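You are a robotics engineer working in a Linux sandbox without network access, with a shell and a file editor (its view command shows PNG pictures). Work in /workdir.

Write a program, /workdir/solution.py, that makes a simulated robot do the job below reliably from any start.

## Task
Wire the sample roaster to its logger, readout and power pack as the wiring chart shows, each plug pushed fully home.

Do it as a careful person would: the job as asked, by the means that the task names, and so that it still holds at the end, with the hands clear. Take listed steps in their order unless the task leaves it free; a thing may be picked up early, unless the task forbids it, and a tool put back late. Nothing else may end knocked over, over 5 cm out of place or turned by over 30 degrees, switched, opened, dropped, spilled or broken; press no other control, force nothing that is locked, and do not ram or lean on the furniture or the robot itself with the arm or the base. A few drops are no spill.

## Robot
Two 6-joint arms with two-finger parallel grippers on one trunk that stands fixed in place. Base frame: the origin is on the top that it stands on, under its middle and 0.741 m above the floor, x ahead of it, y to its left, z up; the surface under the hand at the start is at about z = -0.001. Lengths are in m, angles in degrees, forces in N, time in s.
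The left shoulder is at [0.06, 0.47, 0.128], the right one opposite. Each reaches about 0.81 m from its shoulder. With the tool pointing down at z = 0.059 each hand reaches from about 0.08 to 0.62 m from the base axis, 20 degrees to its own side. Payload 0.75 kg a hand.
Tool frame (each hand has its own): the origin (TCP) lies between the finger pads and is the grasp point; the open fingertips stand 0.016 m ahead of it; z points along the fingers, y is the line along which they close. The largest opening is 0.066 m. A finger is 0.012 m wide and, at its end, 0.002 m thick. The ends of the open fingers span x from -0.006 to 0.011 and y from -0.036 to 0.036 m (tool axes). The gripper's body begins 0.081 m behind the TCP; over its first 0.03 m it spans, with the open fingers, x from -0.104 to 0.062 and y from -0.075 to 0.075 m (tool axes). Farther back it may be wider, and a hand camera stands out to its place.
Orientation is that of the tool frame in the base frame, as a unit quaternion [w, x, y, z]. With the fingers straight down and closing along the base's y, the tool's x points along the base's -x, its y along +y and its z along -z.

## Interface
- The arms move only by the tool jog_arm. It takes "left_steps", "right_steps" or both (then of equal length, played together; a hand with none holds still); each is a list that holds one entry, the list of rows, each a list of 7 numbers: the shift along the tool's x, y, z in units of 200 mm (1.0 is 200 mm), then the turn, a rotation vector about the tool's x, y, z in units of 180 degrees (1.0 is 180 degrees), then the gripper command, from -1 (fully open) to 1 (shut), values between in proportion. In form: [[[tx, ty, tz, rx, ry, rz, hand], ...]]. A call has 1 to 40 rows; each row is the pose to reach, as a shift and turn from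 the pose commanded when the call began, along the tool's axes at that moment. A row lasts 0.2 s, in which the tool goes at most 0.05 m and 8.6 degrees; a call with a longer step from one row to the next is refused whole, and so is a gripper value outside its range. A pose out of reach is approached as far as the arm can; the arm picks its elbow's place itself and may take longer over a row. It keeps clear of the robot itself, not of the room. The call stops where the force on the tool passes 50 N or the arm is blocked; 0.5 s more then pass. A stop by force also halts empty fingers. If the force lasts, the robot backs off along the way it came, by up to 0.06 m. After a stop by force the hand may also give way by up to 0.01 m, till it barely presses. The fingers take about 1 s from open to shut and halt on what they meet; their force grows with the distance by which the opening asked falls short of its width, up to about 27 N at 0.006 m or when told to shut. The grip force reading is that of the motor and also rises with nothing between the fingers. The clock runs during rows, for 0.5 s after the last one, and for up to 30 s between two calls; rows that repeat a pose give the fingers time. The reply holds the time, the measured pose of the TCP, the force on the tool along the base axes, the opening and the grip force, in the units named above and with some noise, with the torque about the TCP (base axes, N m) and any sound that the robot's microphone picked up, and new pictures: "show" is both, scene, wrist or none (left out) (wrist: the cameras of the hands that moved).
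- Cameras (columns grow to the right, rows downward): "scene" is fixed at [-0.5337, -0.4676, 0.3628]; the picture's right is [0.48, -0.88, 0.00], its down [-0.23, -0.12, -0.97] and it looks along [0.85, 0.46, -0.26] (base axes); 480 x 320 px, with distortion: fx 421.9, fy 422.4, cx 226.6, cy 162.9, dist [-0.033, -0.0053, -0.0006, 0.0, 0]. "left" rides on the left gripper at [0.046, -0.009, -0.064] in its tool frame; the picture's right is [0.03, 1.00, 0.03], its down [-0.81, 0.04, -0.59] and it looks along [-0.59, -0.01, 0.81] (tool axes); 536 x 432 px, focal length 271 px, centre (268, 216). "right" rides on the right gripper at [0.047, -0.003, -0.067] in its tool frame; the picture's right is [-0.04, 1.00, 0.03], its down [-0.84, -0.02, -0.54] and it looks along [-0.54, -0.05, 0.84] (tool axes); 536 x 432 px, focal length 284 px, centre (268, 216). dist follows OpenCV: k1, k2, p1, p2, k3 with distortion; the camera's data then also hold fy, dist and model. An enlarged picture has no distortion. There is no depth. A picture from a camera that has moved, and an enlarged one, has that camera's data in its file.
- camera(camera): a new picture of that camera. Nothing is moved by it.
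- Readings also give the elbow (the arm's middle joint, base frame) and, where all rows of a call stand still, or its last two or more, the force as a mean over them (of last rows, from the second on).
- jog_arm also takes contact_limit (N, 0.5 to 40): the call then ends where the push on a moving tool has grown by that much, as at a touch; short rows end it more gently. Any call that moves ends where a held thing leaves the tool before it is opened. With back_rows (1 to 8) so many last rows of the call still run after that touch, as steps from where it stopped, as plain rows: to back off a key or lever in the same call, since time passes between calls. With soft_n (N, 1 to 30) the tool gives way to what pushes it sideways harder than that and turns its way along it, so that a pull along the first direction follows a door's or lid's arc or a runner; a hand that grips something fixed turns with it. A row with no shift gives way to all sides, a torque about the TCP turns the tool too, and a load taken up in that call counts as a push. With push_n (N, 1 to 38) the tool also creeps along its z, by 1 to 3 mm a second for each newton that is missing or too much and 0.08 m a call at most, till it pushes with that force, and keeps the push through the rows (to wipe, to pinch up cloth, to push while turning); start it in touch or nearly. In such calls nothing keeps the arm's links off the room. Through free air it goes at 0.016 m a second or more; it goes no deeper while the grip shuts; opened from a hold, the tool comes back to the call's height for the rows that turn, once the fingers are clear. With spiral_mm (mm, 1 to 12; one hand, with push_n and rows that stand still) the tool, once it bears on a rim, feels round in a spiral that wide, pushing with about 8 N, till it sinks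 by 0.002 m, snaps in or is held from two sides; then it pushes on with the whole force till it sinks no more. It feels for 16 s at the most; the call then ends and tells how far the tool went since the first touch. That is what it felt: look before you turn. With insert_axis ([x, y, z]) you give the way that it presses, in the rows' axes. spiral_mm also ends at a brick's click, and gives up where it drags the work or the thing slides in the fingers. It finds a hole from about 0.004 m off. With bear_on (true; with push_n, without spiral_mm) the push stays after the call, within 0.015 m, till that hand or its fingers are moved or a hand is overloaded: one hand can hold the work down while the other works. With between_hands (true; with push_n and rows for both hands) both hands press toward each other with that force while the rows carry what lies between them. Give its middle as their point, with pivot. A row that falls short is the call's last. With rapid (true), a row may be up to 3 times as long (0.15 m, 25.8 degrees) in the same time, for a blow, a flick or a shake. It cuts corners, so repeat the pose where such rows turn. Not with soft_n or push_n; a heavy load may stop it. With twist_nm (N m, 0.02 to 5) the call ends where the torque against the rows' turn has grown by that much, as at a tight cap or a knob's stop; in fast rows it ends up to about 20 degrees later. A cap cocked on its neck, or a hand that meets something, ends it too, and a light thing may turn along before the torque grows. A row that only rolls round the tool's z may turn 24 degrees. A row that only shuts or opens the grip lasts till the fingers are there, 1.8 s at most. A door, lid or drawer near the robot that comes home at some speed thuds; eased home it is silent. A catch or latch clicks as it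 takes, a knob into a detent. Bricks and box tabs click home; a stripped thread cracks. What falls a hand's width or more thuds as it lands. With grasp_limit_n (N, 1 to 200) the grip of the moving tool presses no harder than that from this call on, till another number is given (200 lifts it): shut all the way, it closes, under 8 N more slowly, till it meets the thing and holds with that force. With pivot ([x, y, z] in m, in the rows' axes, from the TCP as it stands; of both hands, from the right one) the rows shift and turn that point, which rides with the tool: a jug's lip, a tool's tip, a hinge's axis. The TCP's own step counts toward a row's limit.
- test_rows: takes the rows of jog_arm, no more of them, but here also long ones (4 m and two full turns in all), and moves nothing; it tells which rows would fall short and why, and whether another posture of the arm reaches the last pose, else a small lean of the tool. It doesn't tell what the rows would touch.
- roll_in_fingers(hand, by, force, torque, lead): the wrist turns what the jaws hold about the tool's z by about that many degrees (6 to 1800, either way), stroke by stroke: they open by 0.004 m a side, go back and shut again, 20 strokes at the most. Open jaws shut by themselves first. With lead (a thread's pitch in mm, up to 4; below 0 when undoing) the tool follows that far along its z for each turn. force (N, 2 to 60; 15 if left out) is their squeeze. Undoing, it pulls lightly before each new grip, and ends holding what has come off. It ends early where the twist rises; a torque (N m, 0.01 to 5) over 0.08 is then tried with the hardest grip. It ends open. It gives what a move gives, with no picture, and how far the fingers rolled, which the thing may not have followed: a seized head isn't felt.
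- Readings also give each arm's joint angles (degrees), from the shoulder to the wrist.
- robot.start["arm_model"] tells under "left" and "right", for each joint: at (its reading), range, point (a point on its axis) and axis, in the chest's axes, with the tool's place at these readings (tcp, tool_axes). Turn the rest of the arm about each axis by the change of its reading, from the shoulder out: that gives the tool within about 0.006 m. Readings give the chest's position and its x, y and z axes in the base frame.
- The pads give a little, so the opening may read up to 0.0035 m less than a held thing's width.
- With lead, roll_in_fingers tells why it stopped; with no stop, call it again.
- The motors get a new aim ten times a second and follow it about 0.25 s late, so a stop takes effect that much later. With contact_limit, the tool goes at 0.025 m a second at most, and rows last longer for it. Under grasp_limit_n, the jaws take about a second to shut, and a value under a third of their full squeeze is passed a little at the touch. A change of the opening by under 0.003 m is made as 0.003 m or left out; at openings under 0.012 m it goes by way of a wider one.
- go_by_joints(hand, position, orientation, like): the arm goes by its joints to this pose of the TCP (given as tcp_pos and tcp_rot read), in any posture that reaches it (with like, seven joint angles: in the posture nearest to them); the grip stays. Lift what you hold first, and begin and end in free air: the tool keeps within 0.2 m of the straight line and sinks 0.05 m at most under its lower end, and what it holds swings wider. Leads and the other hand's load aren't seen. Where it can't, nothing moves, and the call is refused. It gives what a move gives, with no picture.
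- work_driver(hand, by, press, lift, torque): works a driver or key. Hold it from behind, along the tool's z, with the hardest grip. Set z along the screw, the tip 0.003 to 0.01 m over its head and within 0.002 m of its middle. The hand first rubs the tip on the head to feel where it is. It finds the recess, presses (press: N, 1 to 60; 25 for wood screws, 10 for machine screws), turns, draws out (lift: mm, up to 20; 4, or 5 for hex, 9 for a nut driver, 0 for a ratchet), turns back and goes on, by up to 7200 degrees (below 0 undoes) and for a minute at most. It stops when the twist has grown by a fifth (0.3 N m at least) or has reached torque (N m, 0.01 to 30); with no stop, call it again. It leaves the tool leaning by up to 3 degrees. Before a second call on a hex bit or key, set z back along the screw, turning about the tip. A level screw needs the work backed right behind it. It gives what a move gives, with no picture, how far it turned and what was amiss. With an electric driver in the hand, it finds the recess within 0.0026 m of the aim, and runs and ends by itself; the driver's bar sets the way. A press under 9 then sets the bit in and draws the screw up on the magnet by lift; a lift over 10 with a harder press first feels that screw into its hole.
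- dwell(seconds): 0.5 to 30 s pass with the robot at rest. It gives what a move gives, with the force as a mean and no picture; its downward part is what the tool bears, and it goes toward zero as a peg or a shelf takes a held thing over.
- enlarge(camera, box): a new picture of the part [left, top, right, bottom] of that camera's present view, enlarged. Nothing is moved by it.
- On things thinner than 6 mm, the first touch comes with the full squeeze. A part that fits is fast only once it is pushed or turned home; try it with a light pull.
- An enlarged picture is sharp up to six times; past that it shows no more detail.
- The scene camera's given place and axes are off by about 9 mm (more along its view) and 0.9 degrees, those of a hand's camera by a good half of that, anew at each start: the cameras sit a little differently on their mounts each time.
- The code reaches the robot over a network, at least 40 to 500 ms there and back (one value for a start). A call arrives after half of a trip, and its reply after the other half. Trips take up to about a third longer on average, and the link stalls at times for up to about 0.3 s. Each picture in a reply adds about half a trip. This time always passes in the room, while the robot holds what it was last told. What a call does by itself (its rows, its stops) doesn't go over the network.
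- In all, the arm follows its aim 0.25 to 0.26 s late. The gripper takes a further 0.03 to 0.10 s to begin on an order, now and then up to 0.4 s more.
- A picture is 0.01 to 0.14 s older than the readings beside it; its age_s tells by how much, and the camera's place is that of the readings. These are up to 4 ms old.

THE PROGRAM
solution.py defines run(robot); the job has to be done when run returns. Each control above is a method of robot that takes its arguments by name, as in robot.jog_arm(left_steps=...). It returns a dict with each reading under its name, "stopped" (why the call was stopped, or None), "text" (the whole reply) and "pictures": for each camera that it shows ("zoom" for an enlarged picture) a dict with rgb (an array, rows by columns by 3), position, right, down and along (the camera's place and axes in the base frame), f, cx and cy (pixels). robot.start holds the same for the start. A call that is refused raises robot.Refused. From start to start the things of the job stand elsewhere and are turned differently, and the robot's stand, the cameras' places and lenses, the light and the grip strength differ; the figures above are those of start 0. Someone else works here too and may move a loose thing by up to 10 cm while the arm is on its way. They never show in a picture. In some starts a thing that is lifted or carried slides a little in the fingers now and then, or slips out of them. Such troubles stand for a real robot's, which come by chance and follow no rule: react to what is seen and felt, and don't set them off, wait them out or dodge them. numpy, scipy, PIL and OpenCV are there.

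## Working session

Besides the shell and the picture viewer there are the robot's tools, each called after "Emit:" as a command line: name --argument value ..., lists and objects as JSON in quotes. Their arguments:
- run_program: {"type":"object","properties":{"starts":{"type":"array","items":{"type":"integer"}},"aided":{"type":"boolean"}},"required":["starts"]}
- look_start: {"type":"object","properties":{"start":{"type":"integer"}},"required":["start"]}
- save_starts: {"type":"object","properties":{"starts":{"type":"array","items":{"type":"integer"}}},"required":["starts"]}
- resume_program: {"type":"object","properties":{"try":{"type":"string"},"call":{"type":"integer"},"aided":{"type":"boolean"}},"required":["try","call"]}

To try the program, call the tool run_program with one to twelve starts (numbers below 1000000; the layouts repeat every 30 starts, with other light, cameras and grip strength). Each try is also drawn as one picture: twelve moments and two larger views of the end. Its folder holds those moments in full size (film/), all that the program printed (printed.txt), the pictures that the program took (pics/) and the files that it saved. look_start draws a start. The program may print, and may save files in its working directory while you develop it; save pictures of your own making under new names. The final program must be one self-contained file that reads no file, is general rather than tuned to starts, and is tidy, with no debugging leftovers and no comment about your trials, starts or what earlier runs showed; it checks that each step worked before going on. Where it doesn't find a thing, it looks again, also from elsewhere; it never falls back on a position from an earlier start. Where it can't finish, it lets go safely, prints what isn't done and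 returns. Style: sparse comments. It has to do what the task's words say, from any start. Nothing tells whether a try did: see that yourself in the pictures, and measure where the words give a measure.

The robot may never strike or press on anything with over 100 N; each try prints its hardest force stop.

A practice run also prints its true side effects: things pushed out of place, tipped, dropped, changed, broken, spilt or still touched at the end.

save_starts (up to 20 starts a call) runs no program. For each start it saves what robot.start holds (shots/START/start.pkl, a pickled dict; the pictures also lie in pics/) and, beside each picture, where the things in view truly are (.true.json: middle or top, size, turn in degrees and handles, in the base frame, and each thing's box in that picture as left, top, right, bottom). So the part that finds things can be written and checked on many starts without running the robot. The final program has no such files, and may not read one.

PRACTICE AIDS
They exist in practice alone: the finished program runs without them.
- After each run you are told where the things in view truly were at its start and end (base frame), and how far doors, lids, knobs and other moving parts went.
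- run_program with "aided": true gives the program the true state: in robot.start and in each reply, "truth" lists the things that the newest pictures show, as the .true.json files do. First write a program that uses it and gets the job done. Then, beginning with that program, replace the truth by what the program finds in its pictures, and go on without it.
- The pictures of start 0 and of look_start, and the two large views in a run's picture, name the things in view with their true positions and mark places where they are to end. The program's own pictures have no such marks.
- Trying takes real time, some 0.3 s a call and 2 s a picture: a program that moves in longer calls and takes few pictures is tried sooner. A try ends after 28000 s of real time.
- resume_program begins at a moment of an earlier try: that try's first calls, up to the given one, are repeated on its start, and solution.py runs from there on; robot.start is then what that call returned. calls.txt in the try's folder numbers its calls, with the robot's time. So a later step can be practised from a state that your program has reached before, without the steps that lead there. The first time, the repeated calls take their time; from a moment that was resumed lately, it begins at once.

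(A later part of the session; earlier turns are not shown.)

```bash
cd /workdir && cat dev/p3_panel.py dev/p5_survey.py
```

```text
# ---------------------------------------------------------------- sockets and chart

COLOURS = ('red', 'yellow', 'green', 'blue', 'white')
# Width and height of the dark mouth of each kind of socket.
MOUTHS = {'jack': (0.0048, 0.0048), 'barrel': (0.0068, 0.0068), 'usb': (0.0135, 0.006)}


def plane_grid(frame, left, right, top, bottom, step):
    y, z = np.meshgrid(np.arange(left, right, -step), np.arange(top, bottom, -step))
    return apply(frame, np.dstack([np.zeros_like(y), y, z]))


def mosaic(views, grid):
    """The plane of a grid as the nearest and squarest views show it, and where any of them does."""
    normal = unit(np.cross(grid[0, 1] - grid[0, 0], grid[1, 0] - grid[0, 0]))
    total, weights = np.zeros(grid.shape), np.zeros(grid.shape[:2])
    for view in views:
        pixels, arrow = view.project(grid), grid - view.place
        free = cv2.erode(view.clear(0.003), disc(2), borderValue=0)
        weight = sample(free, pixels) * (np.abs(arrow @ normal) / norm(arrow) ** 2) ** 8
        total += sample(view.rgb, pixels) * weight[..., None]
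        weights += weight
    return (total / np.maximum(weights, 1e-30)[..., None]).astype(np.float32), weights > 0


def colour_classes(rgb):
    """Index into COLOURS for white-balanced colours."""
    hue, saturation, _ = cv2.split(cv2.cvtColor(np.float32(rgb), cv2.COLOR_RGB2HSV))
    return np.where(saturation < 0.3, 4, np.digitize(hue, [22, 75, 180, 290]) % 4)


def word_image(ink, low, high):
    """The letters between low and high pixels tall, cut out and brought to one size."""
    marks = (ink > np.mean(np.percentile(ink, [30, 97]))).astype(np.uint8)
    boxes = [(x, y, x + w, y + h) for x, y, w, h, area in cv2.connectedComponentsWithStats(marks)[2][1:]
             if low < h < high and area > 0.2 * w * h and w > 0.12 * h and 0 < x and x + w < ink.shape[1]]
    if not boxes:
        return None
    boxes = np.array(boxes)
    top, bottom = np.median(boxes[:, [1, 3]], axis=0).astype(int)
    word = cv2.resize(ink[top:bottom, boxes[:, 0].min():boxes[:, 2].max()], (72, 24), interpolation=cv2.INTER_AREA)
    word = cv2.GaussianBlur(word, (0, 0), 1.2).ravel()
    return unit(word - word.mean())


def mouth_template(kind, step):
    y, z = np.meshgrid(*(np.arange(-n, n + 1) * step for n in (round(0.009 / step), round(0.0062 / step))))
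    wide, high = np.array(MOUTHS[kind]) / 2
    outside = np.maximum(np.abs(y) - wide, np.abs(z) - high) if kind == 'usb' else np.hypot(y, z) - wide
    return np.tanh(outside / 0.0005).astype(np.float32)


class Socket:
    """frame: the middle of the mouth, with x going in."""

    STEP = 0.0002
    LABEL_HEIGHT = 0.0173

    def __init__(self, frame, kind):
        self.frame, self.kind = frame, kind
        self.label = self.word = self.colour = None
        self.filled = self.snapped = self.home = False
        self.setbacks = 0

    @property
    def place(self):
        return self.frame[:3, 3]

    def window(self, height, rows, columns):
        z, y = (np.mgrid[:rows, :columns] - np.reshape([rows - 1, columns - 1], (2, 1, 1)) / 2) * -self.STEP
        return apply(self.frame, np.dstack([np.zeros_like(y), y, z + height]))

    def locate(self, view, template, height, least):
        """The socket's place in its plane, judged by a pattern so high above it; None if that is hidden."""
        reach = 25
        pixels = view.project(self.window(height, *np.add(template.shape, 2 * reach)))
        match = cv2.matchTemplate(sample(view.rgb, pixels).mean(2, dtype=np.float32), template, cv2.TM_CCOEFF_NORMED)
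        free = cv2.matchTemplate(np.float32(sample(view.clear(0.0005), pixels)), np.ones_like(template), cv2.TM_CCORR)
        self.match = match.max()
        if match.max() < least or free.flat[match.argmax()] < 0.9 * template.size:
            return None
        z, y = reach - np.array(ndimage.center_of_mass(np.maximum(match - match.max() + 0.05, 0)))
        return apply(self.frame, [0, y * self.STEP, z * self.STEP])

    def sight(self, view):
        return self.locate(view, mouth_template(self.kind, self.STEP), 0, 0.8)

    def sight_by_label(self, view):
        return self.locate(view, self.label[4:-4, 20:-20], self.LABEL_HEIGHT, 0.6)


def find_sockets(views, fronts):
    step = 0.0005
    grid = plane_grid(fronts, 0.6, -0.6, 0.065, 0.0, step)
    grey = mosaic(views, grid)[0].mean(2)
    hits = []
    for kind in MOUTHS:
        template = mouth_template(kind, step)
        match = cv2.matchTemplate(grey, template, cv2.TM_CCOEFF_NORMED)
        for row, column in np.argwhere((match > 0.75) & (match == ndimage.maximum_filter(match, 21))):
            hits.append((match[row, column], kind, grid[row + len(template) // 2, column + template.shape[1] // 2]))
    sockets = []
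    for _, kind, place in sorted(hits, key=lambda hit: -hit[0]):
        if any(norm(place - other.place) < 0.025 for other in sockets):
            continue
        socket = Socket(pose(fronts[:3, :3], place), kind)
        sights = [(view.place, socket.sight(view)) for view in views if norm(view.place - place) < 0.3]
        sights = np.array([sight for sight in sights if sight[1] is not None])
        if len(sights) >= 2:
            socket.frame[:3, 3] = meet(sights[:, 0], unit(sights[:, 1] - sights[:, 0]))
            label, seen = mosaic(views, socket.window(Socket.LABEL_HEIGHT, 83, 220))
            label = socket.label = label.mean(2)
            ground = np.median(np.r_[label[:, :6], label[:, -6:]])
            socket.word = word_image(label if label.mean() > ground else -label, 33, 81)
            if seen.mean() > 0.97 and socket.word is not None:
                sockets.append(socket)
    level = np.median([socket.place[2] for socket in sockets] or [0])
    return sorted((socket for socket in sockets if abs(socket.place[2] - level) < 0.005),
                  key=lambda socket: -socket.place @ fronts[:3, 1])


def read_chart(views, chart):
    """One (colour, left word, right word) for each line of the chart."""
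    step = 0.0005
    grid = plane_grid(chart, 0.28, -0.28, 0.22, -0.18, step)
    sheet = np.zeros(grid.shape, np.float32)
    best = np.zeros(grid.shape[:2])
    for view in views:
        part, seen = mosaic([view], grid)
        paper = cv2.resize(cv2.morphologyEx(cv2.blur(part, (5, 5))[::4, ::4], cv2.MORPH_CLOSE, disc(9)), part.shape[1::-1])
        arrow = grid - view.place
        merit = cv2.erode(seen.astype(np.uint8), disc(5)) * np.abs(arrow @ chart[:3, 0]) / norm(arrow) ** 2
        sheet[merit > best] = (part / np.maximum(paper, 1))[merit > best]
        best = np.maximum(best, merit)
    # A line is drawn as two blocks of the lead's colour with a bar between them.
    marked = ((sheet.min(2) < 0.82) & (best > 0)).astype(np.uint8)
    bars = cv2.morphologyEx(marked, cv2.MORPH_OPEN, np.ones((7, 61), np.uint8))
    bars |= cv2.morphologyEx(marked, cv2.MORPH_OPEN, np.ones((21, 21), np.uint8))
    _, labels, boxes, _ = cv2.connectedComponentsWithStats(bars)
    lines = []
    for number, (x, y, w, h, _) in enumerate(boxes):
        if 0.09 < w * step < 0.2 and 0.01 < h * step < 0.025 and x > 0.9 * w:
            colour = COLOURS[colour_classes(np.median(sheet[labels == number], axis=0)[None, None])[0, 0]]
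            ink = 1 - sheet[max(y - h // 2, 0):y + h + h // 2].mean(2)
            words = [word_image(ink[:, a:b], 0.9 * h, 1.9 * h)
                     for a, b in ((x - int(0.85 * w), x - 8), (x + w + 8, x + int(1.85 * w)))]
            if all(word is not None for word in words):
                lines.append((colour, *words))
    read_chart.sheet = sheet, bars
    return lines


def assign(lines, sockets):
    """Gives each socket its lead's colour by matching the chart's words with the sockets' labels."""
    if sorted(line[0] for line in lines) != sorted(COLOURS):
        raise Trouble('the wiring chart could not be read')
    if len(sockets) < 2 * len(lines):
        raise Trouble('not all of the sockets were found')
    likeness = np.array([[word @ socket.word for socket in sockets] for line in lines for word in line[1:]])
    words, chosen = linear_sum_assignment(-likeness)
    log('assign', likeness[words, chosen].round(2), chosen)
    ends = [sockets[k] for k in chosen]
    if likeness[words, chosen].min() < 0.6 or any(a.kind != b.kind for a, b in zip(ends[::2], ends[1::2])):
        raise Trouble('the chart and the labels do not match')
    for k, socket in enumerate(ends):
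        socket.colour = lines[k // 2][0]
    assign.likeness = likeness
    return [socket for socket in sockets if socket in ends]


# ---------------------------------------------------------------- the workplace

# Tool poses (place, yaw, lean, spin) well above the bench that turn every joint, for the calibration.
FIRST_LOOKS = {
    'right': [(0.25, -0.20, 0.24, 0, 35, 0), (0.27, -0.05, 0.20, -20, 20, 0), (0.30, -0.05, 0.14, -25, 55, -30),
              (0.29, -0.20, 0.20, -15, 65, -80), (0.24, -0.20, 0.12, 15, 50, 0), (0.28, -0.29, 0.15, 25, 35, 20)],
    'left': [(0.26, 0.12, 0.24, -20, 35, 0), (0.25, 0.02, 0.22, -10, 20, 0), (0.30, 0.06, 0.15, -5, 60, 70),
             (0.22, 0.08, 0.12, -30, 55, 0), (0.28, 0.18, 0.13, -20, 45, 0), (0.29, 0.21, 0.20, -50, 40, -30)]}
BENCH_LOOKS = [(0.25, 0.08), (0.13, 0.1), (0.16, 0.28), (0.33, 0.24)]
SOCKET_HEIGHT, SOCKET_PITCH = 0.0322, 0.0418
# Rail, bracket, camera and wrist, as boxes in the tool's frame.
HAND = np.array([[[-25, -75, -95], [25, 75, -72]], [[-104, -23, -135], [0, 23, -95]],
                 [[25, -24, -110], [64, 24, -58]], [[-35, -40, -230], [35, 40, -95]]]) / 1000


def wireframe(corners):
    return np.concatenate([np.linspace(a, b, 12) for a, b in itertools.combinations(corners, 2)])


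class Workplace:
    """The fixed things, and how the hands get about between them."""

    def __init__(self, arms, fronts, chart, sockets, white):
        self.arms, self.fronts, self.chart, self.sockets, self.white = arms, fronts, chart, sockets, white
        self.ahead, self.yaw = fronts[:3, 0], heading(fronts[:3, 0])
        self.row = apply(inverse(fronts), [socket.place for socket in sockets])
        self.scale = np.sort(-np.diff(self.row[:, 1]))[:4].mean() / SOCKET_PITCH
        self.level = np.median(self.row[:, 2]) - SOCKET_HEIGHT * self.scale
        self.finger = np.concatenate([wireframe(part) for part in FINGER])
        self.body = np.concatenate([wireframe(box.mean(0) + CORNERS * (box[1] - box[0]) / 2) for box in HAND])
        self.busy = None

    def local(self, points):
        """Places as depth behind the instruments' fronts, distance to the left and height above the bench."""
        x, y, z = apply(inverse(self.fronts), points).T
        return np.array([x - np.interp(y, self.row[::-1, 1], self.row[::-1, 0]), y, z - self.level]).T

    def clearance(self, arm, q, opening):
        """How near the hand comes to instruments, chart, seated plugs, the arms' bases and the mast."""
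        tool, _, joints = arm.chain(q + arm.offset)
        finger = self.finger + [0, opening / 2, 0]
        points = apply(tool, np.concatenate([finger, finger * [1, -1, 1], self.body]))
        local, roaster = self.local(points), self.row[:3, 1].mean()
        boxes = [([0, self.row[-1, 1] - 0.042, -1], [1, self.row[0, 1] + 0.042, 0.066]),
                 ([0.036, roaster - 0.07, 0], [1, roaster + 0.07, 0.3])]
        boxes += [([-0.04, y - 0.009, 0.024], [0, y + 0.009, 0.039])
                  for socket, y in zip(self.sockets, self.row[:, 1]) if socket.filled]
        gaps = [norm(np.maximum(np.maximum(low - local, local - high), 0)).min() for low, high in boxes]
        for other, (radius, top) in itertools.product(self.arms, ((0.108, 0.13), (0.085, 0.22))):
            gaps.append(np.maximum(norm((points - other.points[0])[:, :2]) - radius, points[:, 2] - top).min())
        for (x, y, z), radius in ((points.T, MAST_FOOT), (np.linspace(joints[2], joints[4], 20).T, 0.095)):
            gaps.append(np.hypot(x + 0.3 * np.maximum(z - 0.08, 0), y).min() - radius)
        return min(*gaps, -apply(inverse(self.chart), points)[:, 0].max() - 0.01)

    def admits(self, arm, tool, opening, margin, reserve=4):
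        q = arm.solve(tool, reserve)
        return q is not None and self.clearance(arm, q, opening) > margin

    def raised(self, arm, tool, height, back):
        """The pose brought at least that high and that far from the fronts, and into reach."""
        x, _, z = self.local(tool[:3, 3])
        tool = shifted(tool, max(height - z, 0) * UP - max(back + x, 0) * self.ahead)
        out = unit((tool[:3, 3] - arm.points[0]) * [1, 1, 0])
        for length, way in itertools.product(np.arange(0, 0.11, 0.01), (out, -out, unit(out + UP), UP)):
            if self.admits(arm, shifted(tool, length * way), arm.width, 0.012, 2):
                return shifted(tool, length * way)
        return tool

    def take_way(self, arm, ways, opening, step):
        """Goes along the first of the lists of poses that keeps clear of everything."""
        best, widest = None, 0.0
        ends = [arm.tool(), ways[0][-1]]
        for way in ways:
            if all(arm.solve(tool) is not None for tool in way):
                gap = min([self.clearance(arm, q, opening) for q in arm.plan(way, 0.02)
                           if min(np.abs(arm.tool(q) - end).max() for end in ends) > 0.03] + [0.012])
                if gap > widest:
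                    best, widest = way, gap
                if gap >= 0.012:
                    break
        if best is None:
            raise Trouble(f'the {arm.name} hand has no clear way')
        arm.go(*best, step=step)

    def travel(self, arm, goal, opening):
        """Takes the empty hand to a pose, over the leads, once the other arm is out of the way."""
        if self.busy not in (None, arm):
            self.retire()
        self.busy, start = arm, arm.tool()
        ways = [[self.raised(arm, start, height, -1), self.raised(arm, start, height, back),
                 self.raised(arm, goal, height, back), self.raised(arm, goal, height, -1), goal]
                for height, back in ((0.1, -1), (0.1, 0.1), (0.14, 0.17))]
        widest, arm.opening = max(arm.opening, opening), opening
        self.take_way(arm, ways, widest, 0.035)

    def face(self, place, arm, dips, distances, aside=0):
        """Brings a camera to look at a place, this arm's if it can. Returns the arm, or None."""
        for arm in sorted(self.arms, key=lambda other: other is not arm):
            for dip, distance, turned in itertools.product(dips, distances, (aside, -25, 25, -55, -90)):
                tool = watch_pose(arm, place, self.yaw + turned * arm.side, dip, distance, 16)
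                if self.admits(arm, tool, WIDE, 0.015) and (dip > 60 or abs(turned) < 30):
                    self.travel(arm, tool, WIDE)
                    return arm
        return None

    def retire(self):
        if self.busy:
            self.travel(self.busy, parked(self.busy), WIDE)
            self.busy = None


def parked(arm):
    return tool_pose((0.24, arm.side * 0.42, 0.2), -arm.side * 15, -5)


def watch(arm, target, yaw, dip, distance, drops):
    """A list with the view of target from about that way, or an empty one if the arm cannot get there."""
    for aside, drop in itertools.product((0, -15, 15, -30, 30, -45), drops):
        tool = watch_pose(arm, target, yaw + aside * arm.side, dip, distance, drop)
        if arm.solve(tool) is not None:
            arm.go(tool)
            return [arm.look()]
    return []


def survey(arms):
    """Calibrates the arms and reads chart and labels. Returns the workplace and views of the bench."""
    left, right = arms
    far, above, near, reading = [], [], [], []
    left.go(parked(left))
    for shift in (0.0, -0.03, 0.02):
        try:
            for arm in (right, left):
                for x, y, z, *angles in FIRST_LOOKS[arm.name]:
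                    arm.go(tool_pose((x, y + arm.side * abs(shift), z), *angles))
                    far.append(arm.look())
                for x, y in BENCH_LOOKS:
                    arm.go(tool_pose((x, arm.side * (y + abs(shift)), 0.25), 0, -18))
                    above.append(arm.look())
                arm.go(parked(arm))
            (chart, on_chart), (fronts, _) = chart_and_fronts(calibrate(arms, far + above + reading))
            middle = np.mean(np.percentile(apply(inverse(fronts), on_chart)[:, 1], [1, 99])) + shift
            yaw, centre = heading(fronts[:3, 0]), apply(inverse(chart), apply(fronts, [0, middle, 0]))[1]
            for y in np.arange(0.22, 0.47, 0.06):
                near += watch(left, apply(fronts, [0, middle + y, 0.03]), yaw, 28, 0.17, (20, 0))
            left.go(parked(left))
            for y in np.arange(0.2, -0.29, -0.06):
                near += watch(right, apply(fronts, [0, middle + y, 0.03]), yaw, 28, 0.17, (20, 0))
            for y in (-0.16, -0.08, 0.02, 0.12):
                target = apply(chart, [0, centre + y, (0.16 + shift - chart[2, 3]) / chart[2, 2]])
                reading += watch(right, target, yaw, 22, 0.3, (8, -8))
            right.go(parked(right))
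            points = calibrate(arms, far + above + near + reading)
            keep('far', far); keep('above', above); keep('near', near); keep('reading', reading); keep('cal', cal=[(a.offset, a.mount) for a in arms], points=points)
            return interpret(arms, points, near, reading + far), above
        except Trouble as trouble:
            last = trouble
            log('survey', trouble)
            for arm in arms:
                arm.go(parked(arm))
    raise last


def interpret(arms, points, socket_views, chart_views):
    (chart, _), (fronts, _) = chart_and_fronts(points)
    sockets = assign(read_chart(chart_views, chart), find_sockets(socket_views, fronts))
    return Workplace(arms, fronts, chart, sockets, {arm: paper_colour([view for view in chart_views if view.arm is arm], chart) for arm in arms})
```

```bash
cd /workdir && cat dev/p2_calib.py dev/zdev.py dev/devlib.py tmp/ed.py tmp/story.py tmp/pk.py tmp/g1.py
```

```text
# ---------------------------------------------------------------- self-calibration

def features(view):
    sift = cv2.SIFT_create(1200, contrastThreshold=0.025, enable_precise_upscale=True)
    keys, codes = sift.detectAndCompute(cv2.cvtColor(view.rgb, cv2.COLOR_RGB2GRAY), view.clear(0.004))
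    if codes is None:
        return np.zeros((0, 2)), np.zeros((0, 128), np.float32)
    flat = (np.array([key.pt for key in keys]) + 0.5 - view.centre) / view.f
    return flat, np.sqrt(codes / np.maximum(codes.sum(1, keepdims=True), 1))


def feature_tracks(views):
    """Lists of (view number, place in its picture), one for each point seen three times or more."""
    found, links = [features(view) for view in views], []
    for i, j in itertools.combinations(range(len(views)), 2):
        if min(len(found[i][0]), len(found[j][0])) < 15:
            continue
        apart = np.sqrt(np.maximum(2 - 2 * found[i][1] @ found[j][1].T, 0))
        best, two = apart.argmin(1), np.partition(apart, 1, axis=1)
        a = np.flatnonzero((two[:, 0] < 0.72 * two[:, 1]) & (apart.argmin(0)[best] == np.arange(len(best))))
        b = best[a]
        ray_a, ray_b = (views[k].rays(views[k].centre + views[k].f * found[k][0][n]) for k, n in ((i, a), (j, b)))
        base = views[j].place - views[i].place
        plausible = np.abs(np.cross(ray_a, ray_b) @ base) < 0.15 * norm(base) + 0.01
        a, b = a[plausible], b[plausible]
        if len(a) < 12:
            continue
        agree = cv2.findEssentialMat(found[i][0][a], found[j][0][b], np.eye(3), cv2.RANSAC, 0.999, 0.0025)[1]
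        if agree is not None and agree.sum() >= 12:
            links += [(apart[m, n], (i, m), (j, n)) for m, n, good in zip(a, b, agree.ravel()) if good]
    groups = {}
    for _, a, b in sorted(links):
        first, second = groups.setdefault(a, dict([a])), groups.setdefault(b, dict([b]))
        if not first.keys() & second.keys():
            first.update(second)
            groups.update((member, first) for member in second.items())
    tracks = {id(group): group for group in groups.values() if len(group) >= 3}
    return [[(i, found[i][0][n]) for i, n in group.items()] for group in tracks.values()]


def calibrate(arms, views):
    """Bundle adjustment of the joints' offsets and the cameras' mounts. Returns the points that fit well."""
    tracks = feature_tracks(views)
    if len(tracks) < 40:
        raise Trouble('too little is in view to calibrate the hands')
    of_view = np.array([i for track in tracks for i, _ in track])
    of_point = np.array([k for k, track in enumerate(tracks) for _ in track])
    flat = np.array([place for track in tracks for _, place in track])
    count, size = len(tracks), 24 + 6 * len(views)

    def per_point(values):
        total = np.zeros((count,) + values.shape[1:])
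        np.add.at(total, of_point, values)
        return total

    poses = np.array([view.pose for view in views])[of_view]
    rays = unit(np.einsum('nij,nj->ni', poses[:, :3, :3], np.c_[flat, np.ones(len(flat))]))
    across = np.eye(3) - 0.995 * rays[:, :, None] * rays[:, None, :]
    pulls = across @ (poses[:, :3, 3] + 0.35 * rays)[:, :, None]
    points = np.linalg.solve(per_point(across), per_point(pulls))[:, :, 0]
    spread = np.r_[np.tile([0.02] * 3 + [0.05] * 3 + [0.005] * 3 + [0.007] * 3, 2),
                   np.tile([0.00012] * 3 + [0.0003] * 3, len(views))]
    values = np.zeros(size)
    for k, arm in enumerate(arms):
        values[12 * k:12 * k + 12] = np.r_[arm.offset, (arm.mount - arm.given_mount)[:3, 3],
                                           turn_vector(arm.mount[:3, :3] @ arm.given_mount[:3, :3].T)]
    for step in range(26):
        motion, poses = np.zeros((len(views), 6, size)), []
        for i, view in enumerate(views):
            first, own = 12 * arms.index(view.arm), slice(24 + 6 * i, 30 + 6 * i)
            motion[i, :, first:first + 6] = view.arm.jacobian(view.q + view.arm.offset, view.place)
            motion[i, :, first + 6:first + 12] = np.kron(np.eye(2), view.tool[:3, :3])
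            motion[i, :, own] = np.eye(6)
            poses.append(pose(turn(values[own][3:]) @ view.pose[:3, :3], view.place + values[own][:3]))
        poses, motion = np.array(poses)[of_view], motion.reshape(-1, size)
        arrow = points[of_point] - poses[:, :3, 3]
        seen = np.einsum('nji,nj->ni', poses[:, :3, :3], arrow)
        depth = np.maximum(seen[:, 2:], 0.03)
        miss = (seen[:, :2] / depth - flat) * 300
        weight = 1 / (0.4 * np.sqrt(1 + (norm(miss) / max(0.5, 25 * 0.72 ** step)) ** 2))
        lens = np.concatenate([np.tile(np.eye(2), (len(flat), 1, 1)), -(seen[:, :2] / depth)[:, :, None]], 2)
        by_point = lens @ poses[:, :3, :3].transpose(0, 2, 1) * (300 * weight / depth[:, 0])[:, None, None]
        by_view = np.concatenate([-by_point, np.cross(by_point, arrow[:, None])], 2)
        pull = (miss * weight[:, None])[:, :, None]
        view_normal, view_pull = np.zeros((len(views), 6, len(views), 6)), np.zeros((len(views), 6))
        for i in range(len(views)):
            rows = by_view[of_view == i].reshape(-1, 6)
            view_normal[i, :, i], view_pull[i] = rows.T @ rows, rows.T @ pull[of_view == i].ravel()
        coupling = np.zeros((count, len(views), 6, 3))
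        coupling[of_point, of_view] = by_view.transpose(0, 2, 1) @ by_point
        coupling = coupling.reshape(count, -1, 3)
        looseness = np.linalg.inv(per_point(by_point.transpose(0, 2, 1) @ by_point) + np.eye(3) * 1e4 * 0.7 ** step)
        point_pull = per_point(by_point.transpose(0, 2, 1) @ pull)
        carried = coupling @ looseness
        normal = view_normal.reshape(len(motion), -1) - np.tensordot(carried, coupling, ((0, 2), (0, 2)))
        # A view that was taken off its read pose lets go of it.
        stray = np.r_[np.zeros(24), np.repeat(((values / spread)[24:].reshape(-1, 6) ** 2).sum(1), 6)]
        prior = 1 / spread ** 2 / (1 + stray / 20 * (step > 15))
        change = -np.linalg.solve(motion.T @ normal @ motion + np.diag(prior),
                                  motion.T @ (view_pull.ravel() - (carried @ point_pull).sum(0)[:, 0]) + prior * values)
        values += change
        points -= (looseness @ (point_pull + ((motion @ change) @ coupling)[:, :, None]))[:, :, 0]
        for arm, own in zip(arms, values[:24].reshape(2, 12)):
            arm.offset = own[:6].copy()
            arm.mount = pose(turn(own[9:]) @ arm.given_mount[:3, :3], arm.given_mount[:3, 3] + own[6:9])
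        for view in views:
            view.update()
    if np.median(norm(miss)) > 0.8:
        raise Trouble('the pictures do not agree with each other')
    sure = (per_point((norm(miss) < 0.8) * 1.0) >= 3) & (np.trace(looseness, axis1=1, axis2=2) < 0.004 ** 2)
    log('calibrate', len(views), count, np.median(norm(miss)), (norm(miss) < 0.8).mean(), sure.sum(), 'stray', np.sqrt(stray[24::6]).round(1))
    for own in values[:24].reshape(2, 12): log('  ', np.degrees(own[:6]).round(2), (own[6:9] * 1000).round(1), np.degrees(own[9:]).round(2))
    return points[sure]


def best_plane(points, tolerance, upright=False):
    """A frame in the plane that holds most points (x away from the robot, y to the left), and those points."""
    if len(points) < 15:
        raise Trouble('the chart or the instruments are not in view')
    keep = [1, 1, 0] if upright else [1, 1, 1]
    a, b, c = points[np.random.default_rng(0).integers(len(points), size=(3, 400))]
    normals = unit(np.cross(b - a, UP if upright else c - a))
    near = (np.abs(normals @ points.T - (normals * a).sum(1)[:, None]) < tolerance) & (np.abs(normals[:, :1]) > 0.5)
    inside = near[near.sum(1).argmax()]
    if inside.sum() < 12:
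        raise Trouble('the chart or the instruments are not in view')
    for _ in range(3):
        middle = points[inside].mean(0)
        offsets = (points[inside] - middle) * keep
        normal = np.linalg.eigh(offsets.T @ offsets + np.diag(1e3 * (1 - np.array(keep))))[1][:, 0]
        inside = np.abs((points - middle) @ normal) < tolerance
    normal = normal * np.sign(normal[0])
    left = unit(np.cross(UP, normal))
    return pose(np.c_[normal, left, np.cross(normal, left)], middle * keep), points[inside]


def chart_and_fronts(points):
    chart = best_plane(points[points[:, 2] > 0.09], 0.003)
    ahead = apply(inverse(chart[0]), points)[:, 0] < -0.03
    return chart, best_plane(points[ahead & (points[:, 2] < 0.06)], 0.0025, upright=True)


def watch_pose(arm, target, yaw, dip, distance, drop=0.0):
    """A tool pose whose camera sees target from that way, drop degrees below the picture's middle."""
    along = arm.mount[:3, 2]
    tool = tool_pose((0, 0, 0), yaw, 90 - dip + drop - np.degrees(np.arctan2(-along[0], along[2])))
    ray = turn(UP * np.radians(yaw)) @ [np.cos(np.radians(dip)), 0, -np.sin(np.radians(dip))]
    return shifted(tool, target - distance * ray - apply(tool, arm.mount[:3, 3]))


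class Spy:
    def __init__(s, r): s.r = r; s.start = r.start; s.Refused = r.Refused; s.truth = None
    def __getattr__(s, n):
        def call(**k):
            o = getattr(s.r, n)(**k)
            if o.get('pictures'): s.truth = o.get('truth')
            if n == 'jog_arm':
                x = [x for x in o['text'].split('\n') if not x.startswith(('left_', 'right_', 'chest', 't:', 'left joints', 'right joints', 'stops so far', 'heard: snap'))]
                if x: log('   ~', o['t'], [y.replace('approached as far as the arm can','').replace('the commanded pose is now the measured','')[:130] for y in x])
            return o
        return call
_look = Arm.look
def _spy_look(s, *a, **k):
    v = _look(s, *a, **k); v.truth = getattr(s.robot, 'truth', None); return v
Arm.look = _spy_look
_run = run
def run(robot):
    keep('start', start=robot.start); _run(Spy(robot))
_survey = survey
def survey(arms):
    import glob, os
    st = arms[0].robot.start
    key = '/workdir/tmp/cache/%.4f_%.4f_%.2f.pkl' % (st['left_tcp_pos'][0], st['right_tcp_pos'][1], st['pictures']['left']['f'])
    if not os.path.exists(key):
        out = _survey(arms)
        D = {}
        with open('data.pkl', 'rb') as f:
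            while f.peek(1):
                t, v, d = pickle.load(f); D[t] = v, d
        try: pickle.dump(D, open(key, 'wb'))
        except OSError as e: log(e)
        return out
    D = pickle.load(open(key, 'rb'))
    for a, (o, m) in zip(arms, D['cal'][1]['cal']): a.offset, a.mount = o, m
    keep('cal', **D['cal'][1])
    V = {k: [unpack(x, arms) for x in D[k][0]] for k in ('far', 'above', 'near', 'reading')}
    for a in arms: a.go(parked(a))
    return interpret(arms, D['cal'][1]['points'], V['near'], V['reading'] + V['far']), V['above']
# offline helpers
import pickle, glob, sys, os, json
import numpy as np
np.set_printoptions(precision=4,suppress=True,linewidth=200)
for _f in sorted(glob.glob('/workdir/dev/p[0-9]*.py')): exec(compile(open(_f).read(),_f,'exec'))
class FakeRobot:
    def __init__(s,start): s.start=start
def save(name,rgb): cv2.imwrite('/workdir/tmp/'+name,np.clip(rgb,0,255).astype(np.uint8)[...,::-1] if rgb.ndim==3 else np.clip(rgb,0,255).astype(np.uint8))
def tile(ims,cols,name='m.png',scale=1):
    ims=[np.dstack([i]*3) if i.ndim==2 else i for i in ims]
    ims=[np.clip(i,0,255).astype(np.uint8) for i in ims]
    if scale!=1: ims=[cv2.resize(i,None,fx=scale,fy=scale,interpolation=cv2.INTER_AREA) for i in ims]
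    h=max(i.shape[0] for i in ims);w=max(i.shape[1] for i in ims)
    W=np.zeros((h*((len(ims)+cols-1)//cols),w*cols,3),np.uint8)
    for k,i in enumerate(ims): W[k//cols*h:k//cols*h+i.shape[0],k%cols*w:k%cols*w+i.shape[1]]=i
    save(name,W)
def flip(im,text=None):
    im=np.ascontiguousarray(im[::-1,::-1])
    if text is not None: cv2.putText(im,str(text),(4,22),0,0.7,(0,255,255),2)
    return im
LOGFILE=None
def load(run,calibrated=True):
    if not os.path.isdir(str(run)): run=sorted(glob.glob(f'/workdir/runs/*_start{run}'))[-1]
    R=[]
    with open(run+'/data.pkl','rb') as f:
        while True:
            try: R.append(pickle.load(f))
            except EOFError: break
    st=R[0][2]['start']; arms=[Arm(FakeRobot(st),n) for n in('left','right')]
    for t,v,d in R:
        if t=='cal' and calibrated:
            for a,(o,m) in zip(arms,d['cal']): a.offset,a.mount=o,m
    return arms,[(t,[unpack(x,arms) for x in v],d) for t,v,d in R]
def draw_fit(v,frame,scale,edge=None,kind='jack'):
    im=v.rgb.copy();e=outline(v,frame,scale)
    for p in outline_pixels(v,frame,scale,*e[:3]): cv2.circle(im,tuple(((p-.5)*16).astype(int)),16,(0,255,255),-1,cv2.LINE_AA,4)
    if edge is not None:
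        for p,w in zip(edge[3],edge[4]):
            if w>.12: cv2.circle(im,tuple(((p-.5)*16).astype(int)),10,(255,0,255),-1,cv2.LINE_AA,4)
    p=v.project(apply(frame,[(BODY[0]+PIN_LENGTH[kind])*scale,0,0]));cv2.drawMarker(im,tuple(p.astype(int)),(0,255,0),0,8)
    return im
def workof(run):
    arms,R=load(run);D={t:(v,d) for t,v,d in R}
    if 'near' not in D:
        st=R[0][2]['start'];C=pickle.load(open('/workdir/tmp/cache/%.4f_%.4f_%.2f.pkl' % (st['left_tcp_pos'][0], st['right_tcp_pos'][1], st['pictures']['left']['f']),'rb'))
        for k in ('near','reading','far'): D[k]=[unpack(x,arms) for x in C[k][0]],None
    return arms,R,interpret(arms,D['cal'][1]['points'],D['near'][0],D['reading'][0]+D['far'][0])
def sub(path,*pairs):
    s=open(path).read()
    for a,b in pairs:
        assert s.count(a)==1,(path,a,s.count(a)); s=s.replace(a,b)
    open(path,'w').write(s)
def between(path,a,b,new):
    s=open(path).read(); i=s.index(a); j=s.index(b,i) if b else len(s); open(path,'w').write(s[:i]+new+s[j:])
import sys,re
# story.py RUNNO start 'green 2'
on=False;o=''
for l in open(f'/workdir/runs/{sys.argv[1]}_start{sys.argv[2]}/log.txt'):
    k=l[1:4].strip(); l=re.sub(r' +',' ',l[5:]).replace('[ ','[').replace(' ]',']').strip()
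    if l.startswith('== next'):
        on=re.search(sys.argv[3],l)
        if on: o+=f'\n[{k}] '+l[8]+l[-1]
    elif on and not l.startswith(('hover','label','down','before','search')):
        l=re.sub(r'(\.\d{3})\d',r'\1',l).replace('inspect ','').replace('!! trouble the','!!').replace('False','F').replace('True','T').replace('winding','w')
        o+=' ; '+re.sub(r'^(red|green|blue|white|yellow) ','',l)[:75]
print(o)
exec(open('/workdir/dev/devlib.py').read())
# python3 tmp/pk.py RUNNO start:k,k-k start:k ...   (RAW=1: no overlay; COLS, SC)
out=[]
for a in sys.argv[2:]:
    s,l=a.split(':'); arms,R=load(f'/workdir/runs/{sys.argv[1]}_start{s}'); ks=[]
    for b in l.split(','):
        b=list(map(int,b.split('-'))); ks+=range(b[0],b[-1]+1)
    for k in ks:
        t,vs,d=R[k]
        for v in vs:
            im=v.rgb.copy()
            if 'plug' in d and not os.environ.get('RAW'):
                try: im=draw_fit(v,d['plug'],d['scale'])
                except Exception: pass
            for c,f in d.get('plugs',[]):
                p=v.project(apply(f,[[0,0,0],[.025,0,0]])).astype(int)
                if np.abs(p).max()<3000: cv2.arrowedLine(im,tuple(p[0]),tuple(p[1]),(255,0,255),1)
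            out.append((im,f'{s}:{k} {t}'))
n=len(out); size=(520,420) if n<=6 else (400,322) if n<=12 else (320,258)
tile([flip(cv2.resize(i,size,interpolation=cv2.INTER_AREA),t) for i,t in out],min(n,3) if n<=6 else 4 if n<=12 else 5)
exec(open('/workdir/dev/devlib.py').read())
def log(*a): pass
for st in sys.argv[2:]:
    arms,R,work=workof(f'/workdir/runs/{sys.argv[1]}_start{st}')
    rows=[]
    for k,(t,vs,d) in enumerate(R):
        if t!='seated': continue
        v=vs[0]; s=work.sockets[d['socket']]; s.frame=d['frame']
        place=s.sight_by_label(v)
        old=-(d['plug'][:3,3]-place)@work.ahead-BODY[0]*work.scale
        fr,share=fit_plug([v],d['plug'],work.scale,(0.003,0.001,1e-3,0.15,0.08,0.08),[],0.002)
        front=v.onto(v.project(apply(fr,[BODY[0]*work.scale,0,0])),place,UP)
        tr=min([x for x in v.truth if x['name']==s.colour+' plug'],key=lambda x:norm(np.array(x['centre'])-fr[:3,3]),default=None)
        rows.append((d['socket'],k,old*1000,(place-front)@work.ahead*1000,np.degrees(fr[2,0]),heading(fr[:3,0])-work.yaw,share,tr))
    pickle.dump((rows,work.yaw,work.scale),open(f'/workdir/tmp/g1_{st}.pkl','wb'))
    if st==sys.argv[2]: print(rows[0])
```

```bash
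cd /workdir && python3 tmp/story.py 019 124 'white 9' | cut -c1-3500; grep -h '~' runs/019*/log.txt | sed 's/.*\[\(.\)/\1/' | sed 's/[0-9.]\+/N/g' | cut -c1-120 | sort | uniq -c | sort -rn | head -20
```

```text
[92] w9 ; [0.178 -0.171 0.001] -145 0.96 d [-0.186 0.008] ; grip 1.34 right 0 0 F w -133 ; miss [1.1 -0.6 0.2] ; shut 14.8 ; lay down [0.157 -0.182 0.000] -146
[97] w9 ; [0.163 -0.180 0.003] -155 0.99 d [-0.199 0.009] ; grip 1.3 right 25 0.003 F w -143 ; miss [0.9 0.4 -0.2] ; shut 14.8 ; lay down [0.155 -0.193 0.000] -155
[102] w9 ; [0.162 -0.189 0.002] -156 0.92 d [-0.198 0.008] ; grip 1.35 right 15 0 F w -144 ; miss [0.7 0.4 0.6] ; shut 15.7 ; lay down [0.153 -0.203 0.000] -156
[107] w9 ; [0.166 -0.196 0.001] -149 0.89 d [-0.193 0.007] ; tow 0.1 1 right [0.034 0.021 0.] ; cord 4.9
[111] w9 ; [0.195 -0.180 0.003] -137 0.98 d [-0.168 0.009] ; grip 1.56 right 20 0.003 T w -125 ; miss [0.2 -1.9 -0.1] ; shut 14.8 ; lay down [0.181 -0.191 0.000] -12
[116] w9 ; [0.184 -0.190 0.000] -41 0.99 d [-0.176 0.006] ; tow 0.1 1 right [-0.03 0.027 0.] ; cord 5.0
[120] w9 ; [0.150 -0.164 0.] -63 0.99 d [-0.214 0.006] ; grip 0.09 right 20 0 F w -51 ; miss [0.7 0.3 -0.7] ; shut 14.8 ; held [3.7 -0.2 16.9] [0.9 -0.5 -1.5] 0.76 ; sight None 0.65 ; !! trouble something is in front of the socket for the white plug ; lay down [0.244 -0.371 0.000] -12
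[127] w9 ; [0.245 -0.379 0.001] -1 0.97 d [-0.079 0.007] ; grip 0.15 right 15 0 F w 11 ; miss [-0.5 1. 0.3] ; shut 14.8 ; held [2.5 -0.3 17.9] [1. -0.8 -0.2] 0.83 ; sight None 0.33 ; !! trouble something is in front of the socket for the white plug ; lay down [0.245 -0.370 0.000] -12
[134] w9 ; [0.247 -0.383 0.001] -6 0.98 d [-0.076 0.007] ; grip 0.71 right 10 -0.004 F w 6 ; miss [0.6 -1.4 0.4] ; shut 14.8 ; held [-1.6 -0.4 18.3] [0. -0.3 -0.5] 0.81 ; sight None 0.76 ; advance [0.3 1.8 0.3] for 0.1 -0.0 -0.1 ; press 10 [6.3 1.1 2.2] ; ~ 816.1 ['stopped in row 5 (right hand): the held thing left the tool; one' ; !! right hand has met something
[143] w9 ; [0.291 -0.458 0.028] -22 0.91 d [-0.018 0.034] ; grip 0.09 right 20 0 F w -10 ; miss [1.5 -0.6 0.8] ; shut 15.3 ; held [5.9 -0.3 17.2] [0.9 14.4 -1.4] 0.84 ; sight None 0.92 ; !! plug has slid too far in the fingers ; lay down [0.269 -0.255 0.000] -12
[150] w9 ; [0.241 -0.289 0.000] -75 0.82 d [-0.1 0.007] ; tow 0.09 7 right [0.021 0.034 0.] ; cord 2.0
[154] w9 ; [0.253 -0.265 0.000] -79 0.92 d [-0.094 0.007] ; grip 0.09 right 20 0 F w -67 ; miss [0.2 -1.4 -1.4] ; shut 14.8 ; held [3.2 -0.3 15.8] [0.6 0. -0.3] 0.77 ; sight None 0.81 ; advance [0.7 1.7 -0.7] for 0.1 0.0 -0.1 ; press 10 [5.2 1.5 -0.9] ; press 10.0 [7.5 1.1 -2.9] ; advance [1.6 0.4 -0.9] for 0.1 0.0 -0.1 ; press 10 [7.7 1.4 0.7] ; press 10.0 [10.7 1.1 0.7] * ; gap white 9 0.81 0.91 right ; shove 0.0 ; shove 12 [-2.7 3.6 4.7] F ; ~ 958.9 ['stopped in row 4 (right hand): the force on the tool passed its l ; shove 20 [-2.7 3.8 4.3] F ; ~ 961.7 ['stopped in row 5 (right hand): the force on the tool passed its l ; shove 27 [-2.8 3.9 3.8] F ; gap white 9 2.41 0.94 right ; shove 0.0 ; shove 12 [-2.7 4.2 3.8] F ; shove 20 [1.1 8.4 3.9] F ; ~ 984.0 ['stopped in row 6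 (right hand): the force on the tool passed its l ; shove 27 [1.4 8.7 1.8] F ; ~ 986.8 ['stopped in row 5 (right hand): the force on the tool passed its l ; shove 33 [1.4 8.6 0.7] F ; ~ 989.5 ['stopped in row 5 (right hand): the force on the tool passed its l ; shove 39 [1.2 8.6 -0.2] F ; gap white 9 2.94 0.94 right ; unplug ; ~ 1006.3 ['stopped in row 4 (right hand): the held thing left the tool; one ; !! right arm did not get where it was sent
     23 'stopped in row N (right hand): the force on the tool passed its limit at N N (the readings are from after the stop);  o
     22 'stopped in row N (right hand): the arm was blocked;  one']
      9 'stopped in row N (left hand): the force on the tool passed its limit at N N (the readings are from after the stop);  on
      8 "right hand out of reach, : row N (row N: the arm would meet the robot's body; short by N m and N degrees)"]
      6 'heard: pop']
      4 'stopped in row N (left hand): the arm was blocked;  one']
      2 'stopped in row N (right hand): the held thing left the tool;  one']
      2 'stopped in row N (right hand): the arm was blocked (hand on something outside);  one']
```

```bash
cd /workdir && grep -H -B3 -A2 'force' runs/019*/log.txt | sed 's/runs.019_start//; s/.log.txt//' | cut -c1-220 | head -90
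```

```text
120-[ 75]   shove 6.0
120-[ 75]     shove 12 [-2.  -0.9  1.5] False
120-[ 75]     shove 20 [-1.7 -1.4  1.4] False
120:[ 75]    ~ 450.9 ['stopped in row 14 (left hand): the force on the tool passed its limit at 55 N (the readings are from after the stop);  one']
120-[ 75]     shove 27 [ 0.4 -1.2  1.7] False
120-[ 75]   label [-0.   -0.04 -0.14] 0.95
--
120-[102]     shove 20 [-3.8 -0.3  0.1] False
120-[102]     shove 27 [-3.5  0.5  0.4] False
120-[102]     shove 33 [-3.1  1.   0.2] False
120:[102]    ~ 697.3 ['stopped in row 7 (right hand): the force on the tool passed its limit at 50 N (the readings are from after the stop);  one']
120-[102]     shove 39 [-1.7  1.   0. ] False
120-[102]   label [ 0.   -0.42 -0.22] 0.95
--
120-[103]     shove 12 [-3.5  0.   2.1] False
120-[103]     shove 20 [-3.1  0.4  1.4] False
120-[103]     shove 27 [-2.8  0.3  1.2] False
120:[103]    ~ 723.4 ['stopped in row 6 (right hand): the force on the tool passed its limit at 50 N (the readings are from after the stop);  one']
120-[103]     shove 33 [-2.2  0.4  0.9] False
120:[103]    ~ 726.0 ['stopped in row 6 (right hand): the force on the tool passed its limit at 50 N (the readings are from after the stop);  one']
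120-[103]     shove 39 [-1.1  0.5  0.7] False
120-[103]   label [ 0.   -0.12  0.17] 0.94
--
120-[113]     shove 12 [-2.7  1.5  2.5] False
120-[113]     shove 20 [-2.5  1.5  2.1] False
120-[113]     shove 27 [-1.9  1.   1.1] False
120:[113]    ~ 814.0 ['stopped in row 6 (right hand): the force on the tool passed its limit at 50 N (the readings are from after the stop);  one']
120-[113]     shove 33 [-1.6  1.1  1.4] False
120:[113]    ~ 816.5 ['stopped in row 6 (right hand): the force on the tool passed its limit at 55 N (the readings are from after the stop);  one']
120-[113]     shove 39 [-1.3  1.   1. ] False
120-[113]   label [0.   0.17 0.15] 0.95
--
120-[114]   shove 5.3
120-[114]     shove 12 [-2.6  0.1  0.6] False
120-[114]     shove 20 [-2.4  0.6  0.5] False
120:[114]    ~ 838.8 ['stopped in row 6 (right hand): the force on the tool passed its limit at 53 N (the readings are from after the stop);  one']
120-[114]     shove 27 [-2.4  0.6  0.1] False
120:[114]    ~ 841.3 ['stopped in row 6 (right hand): the force on the tool passed its limit at 55 N (the readings are from after the stop);  one']
120-[114]     shove 33 [-2.3  0.7 -0.1] False
120:[114]    ~ 843.9 ['stopped in row 6 (right hand): the force on the tool passed its limit at 60 N (the readings are from after the stop);  one']
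120-[114]     shove 39 [-1.8  0.7  0.1] False
120-[114]   label [-0.    0.01  0.14] 0.95
--
122-[ 96] tow 0.11 3 right [-0.019 -0.057  0.   ]
122-[ 96]   down [ 0.1 -0.7  0.4]
122-[ 97]   cord 2.3
122:[ 97]    ~ 592.9 ['stopped in row 8 (right hand): the force on the tool passed its limit at 50 N (the readings are from after the stop);  one']
122-[ 97] !! trouble the right arm did not get where it was sent
122-[ 98] == next red 0
--
122-[203]   shove 4.2
122-[203]     shove 12 [-2.7  0.5  2.8] False
122-[203]     shove 20 [-2.5  0.4  2.2] False
122:[203]    ~ 1340.9 ['stopped in row 12 (right hand): the force on the tool passed its limit at 51 N (the readings are from after the stop);  one']
122-[203]     shove 27 [-2.   0.4  2.5] False
122-[203]   label [ 0.   -0.37  0.67] 0.96
--
124-[161]   down [-1.5 -1.3 -0.4]
124-[161]   shove 0.0
124-[161]     shove 12 [-2.7  3.6  4.7] False
124:[161]    ~ 958.9 ['stopped in row 4 (right hand): the force on the tool passed its limit at 56 N (the readings are from after the stop);  one']
124-[161]     shove 20 [-2.7  3.8  4.3] False
124:[161]    ~ 961.7 ['stopped in row 5 (right hand): the force on the tool passed its limit at 66 N (the readings are from after the stop);  one']
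124-[161]     shove 27 [-2.8  3.9  3.8] False
124-[161]   label [ 0.   -0.01 -0.27] 0.94
--
124-[162]   shove 0.0
124-[162]     shove 12 [-2.7  4.2  3.8] False
124-[162]     shove 20 [1.1 8.4 3.9] False
124:[162]    ~ 984.0 ['stopped in row 6 (right hand): the force on the tool passed its limit at 53 N (the readings are from after the stop);  one']
124-[162]     shove 27 [1.4 8.7 1.8] False
124:[162]    ~ 986.8 ['stopped in row 5 (right hand): the force on the tool passed its limit at 59 N (the readings are from after the stop);  one']
124-[162]     shove 33 [1.4 8.6 0.7] False
124:[162]    ~ 989.5 ['stopped in row 5 (right hand): the force on the tool passed its limit at 70 N (the readings are from after the stop);  one']
124-[162]     shove 39 [ 1.2  8.6 -0.2] False
124-[162]   label [ 0.   -0.17  0.01] 0.94
--
125-[124]     shove 20 [-3.4  2.5  2.3] False
125-[124]     shove 27 [-3.1  2.5  1.7] False
125-[124]     shove 33 [-0.7  3.3  1.6] False
125:[124]    ~ 778.4 ['stopped in row 7 (left hand): the force on the tool passed its limit at 53 N (the readings are from after the stop);  one']
125-[124]     shove 39 [1.2 3.2 1.8] False
125-[124]   label [ 0.    0.37 -0.18] 0.97
--
126-[ 53]   shove 5.8
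126-[ 53]     shove 12 [-1.9 -1.1  2.2] False
126-[ 53]     shove 20 [-1.7 -0.9  2. ] False
126:[ 53]    ~ 328.5 ['stopped in row 6 (left hand): the force on the tool passed its limit at 50 N (the readings are from after the stop);  one']
126-[ 53]     shove 27 [-1.5 -0.9  1.9] False
126-[ 53]   label [-0.    0.06 -0.06] 0.94
```

```bash
cd /workdir && python3 tmp/pk.py 019 124:158-163 && ls runs/019_start124 && sed -n 1,5p runs/019_start124/calls.txt
```

```text
calls.txt
data.pkl
film
film.png
log.txt
pics
printed.txt
solution.py
1 4.0 s jog_arm
2 5.9 s jog_arm
3 13.8 s jog_arm
4 14.0 s camera
5 19.4 s jog_arm
```

View /workdir/tmp/m.png

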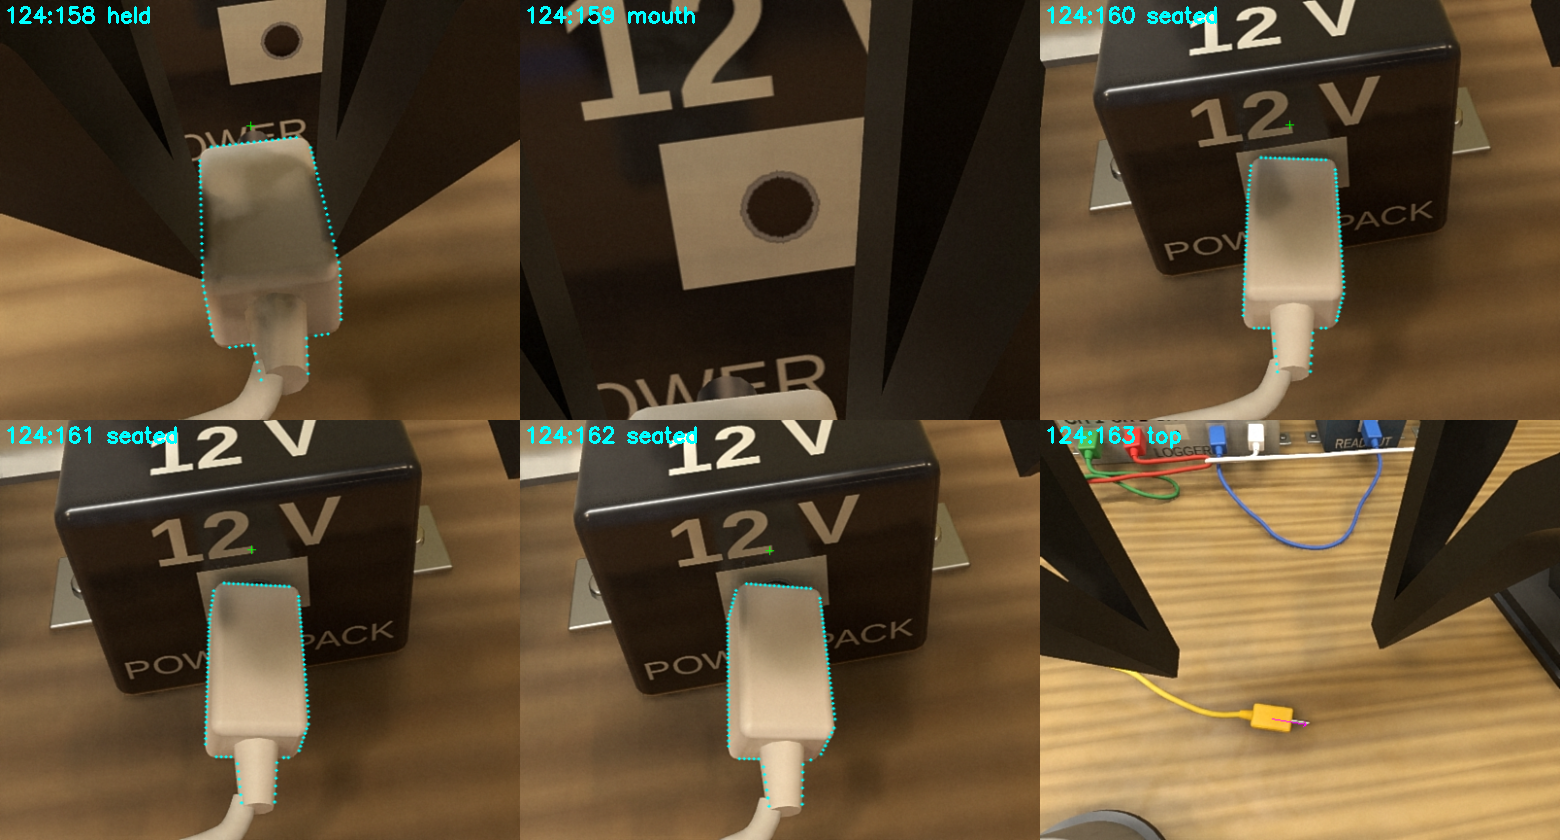

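```bash
cd /workdir && ls runs/019_start124/film && cat tmp/map.py | head -30; grep -n '== next' runs/019_start124/log.txt | sed 's/^[0-9]*://; s/== next //' | tr '\n' ';'
```

```text
00_0s.png
01_54s.png
02_98s.png
03_170s.png
04_267s.png
05_381s.png
06_591s.png
07_777s.png
08_956s.png
09_1180s.png
10_1387s.png
11_1627s.png
exec(open('/workdir/dev/devlib.py').read())
# top mosaics: python3 tmp/map.py RUN slice [RUN slice ...] (slices of the kept top views)
out=[]
for run,sl in zip(sys.argv[1::2],sys.argv[2::2]):
    arms,R=load(run)
    vs=[(k,v[0]) for k,(t,v,d) in enumerate(R) if t=='top'][eval('slice(%s)'%sl)]
    x,y=np.mgrid[0.55:-0.02:-0.00125,0.48:-0.52:-0.00125]
    g=np.dstack([x,y,np.zeros_like(x)]); im=np.zeros(g.shape,np.uint8)
    for k,v in vs:
        p=v.project(g);a=g-v.place;ok=(sample(cv2.erode(v.clear(),disc(2),borderValue=0),p)>0)&(-a[...,2]>.55*norm(a))
        im[ok]=sample(v.rgb,p)[ok]
    cv2.putText(im,f'{run[-3:]} {vs[0][0]}-{vs[-1][0]}',(4,22),0,0.7,(0,255,255),2); out.append(im)
tile(out,2)
[ 13] green 3;[ 22] green 2;[ 29] red 4;[ 32] white 7;[ 40] yellow 1;[ 48] red 0;[ 56] red 4;[ 58] red 4;[ 60] blue 8;[ 64] blue 6;[ 72] red 4;[ 80] blue 8;[ 85] blue 8;[ 92] white 9;[ 97] white 9;[102] white 9;[107] white 9;[111] white 9;[116] white 9;[120] white 9;[127] white 9;[134] white 9;[143] white 9;[150] white 9;[154] white 9;[163] yellow 5;[168] yellow 5;[175] yellow 5;
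```

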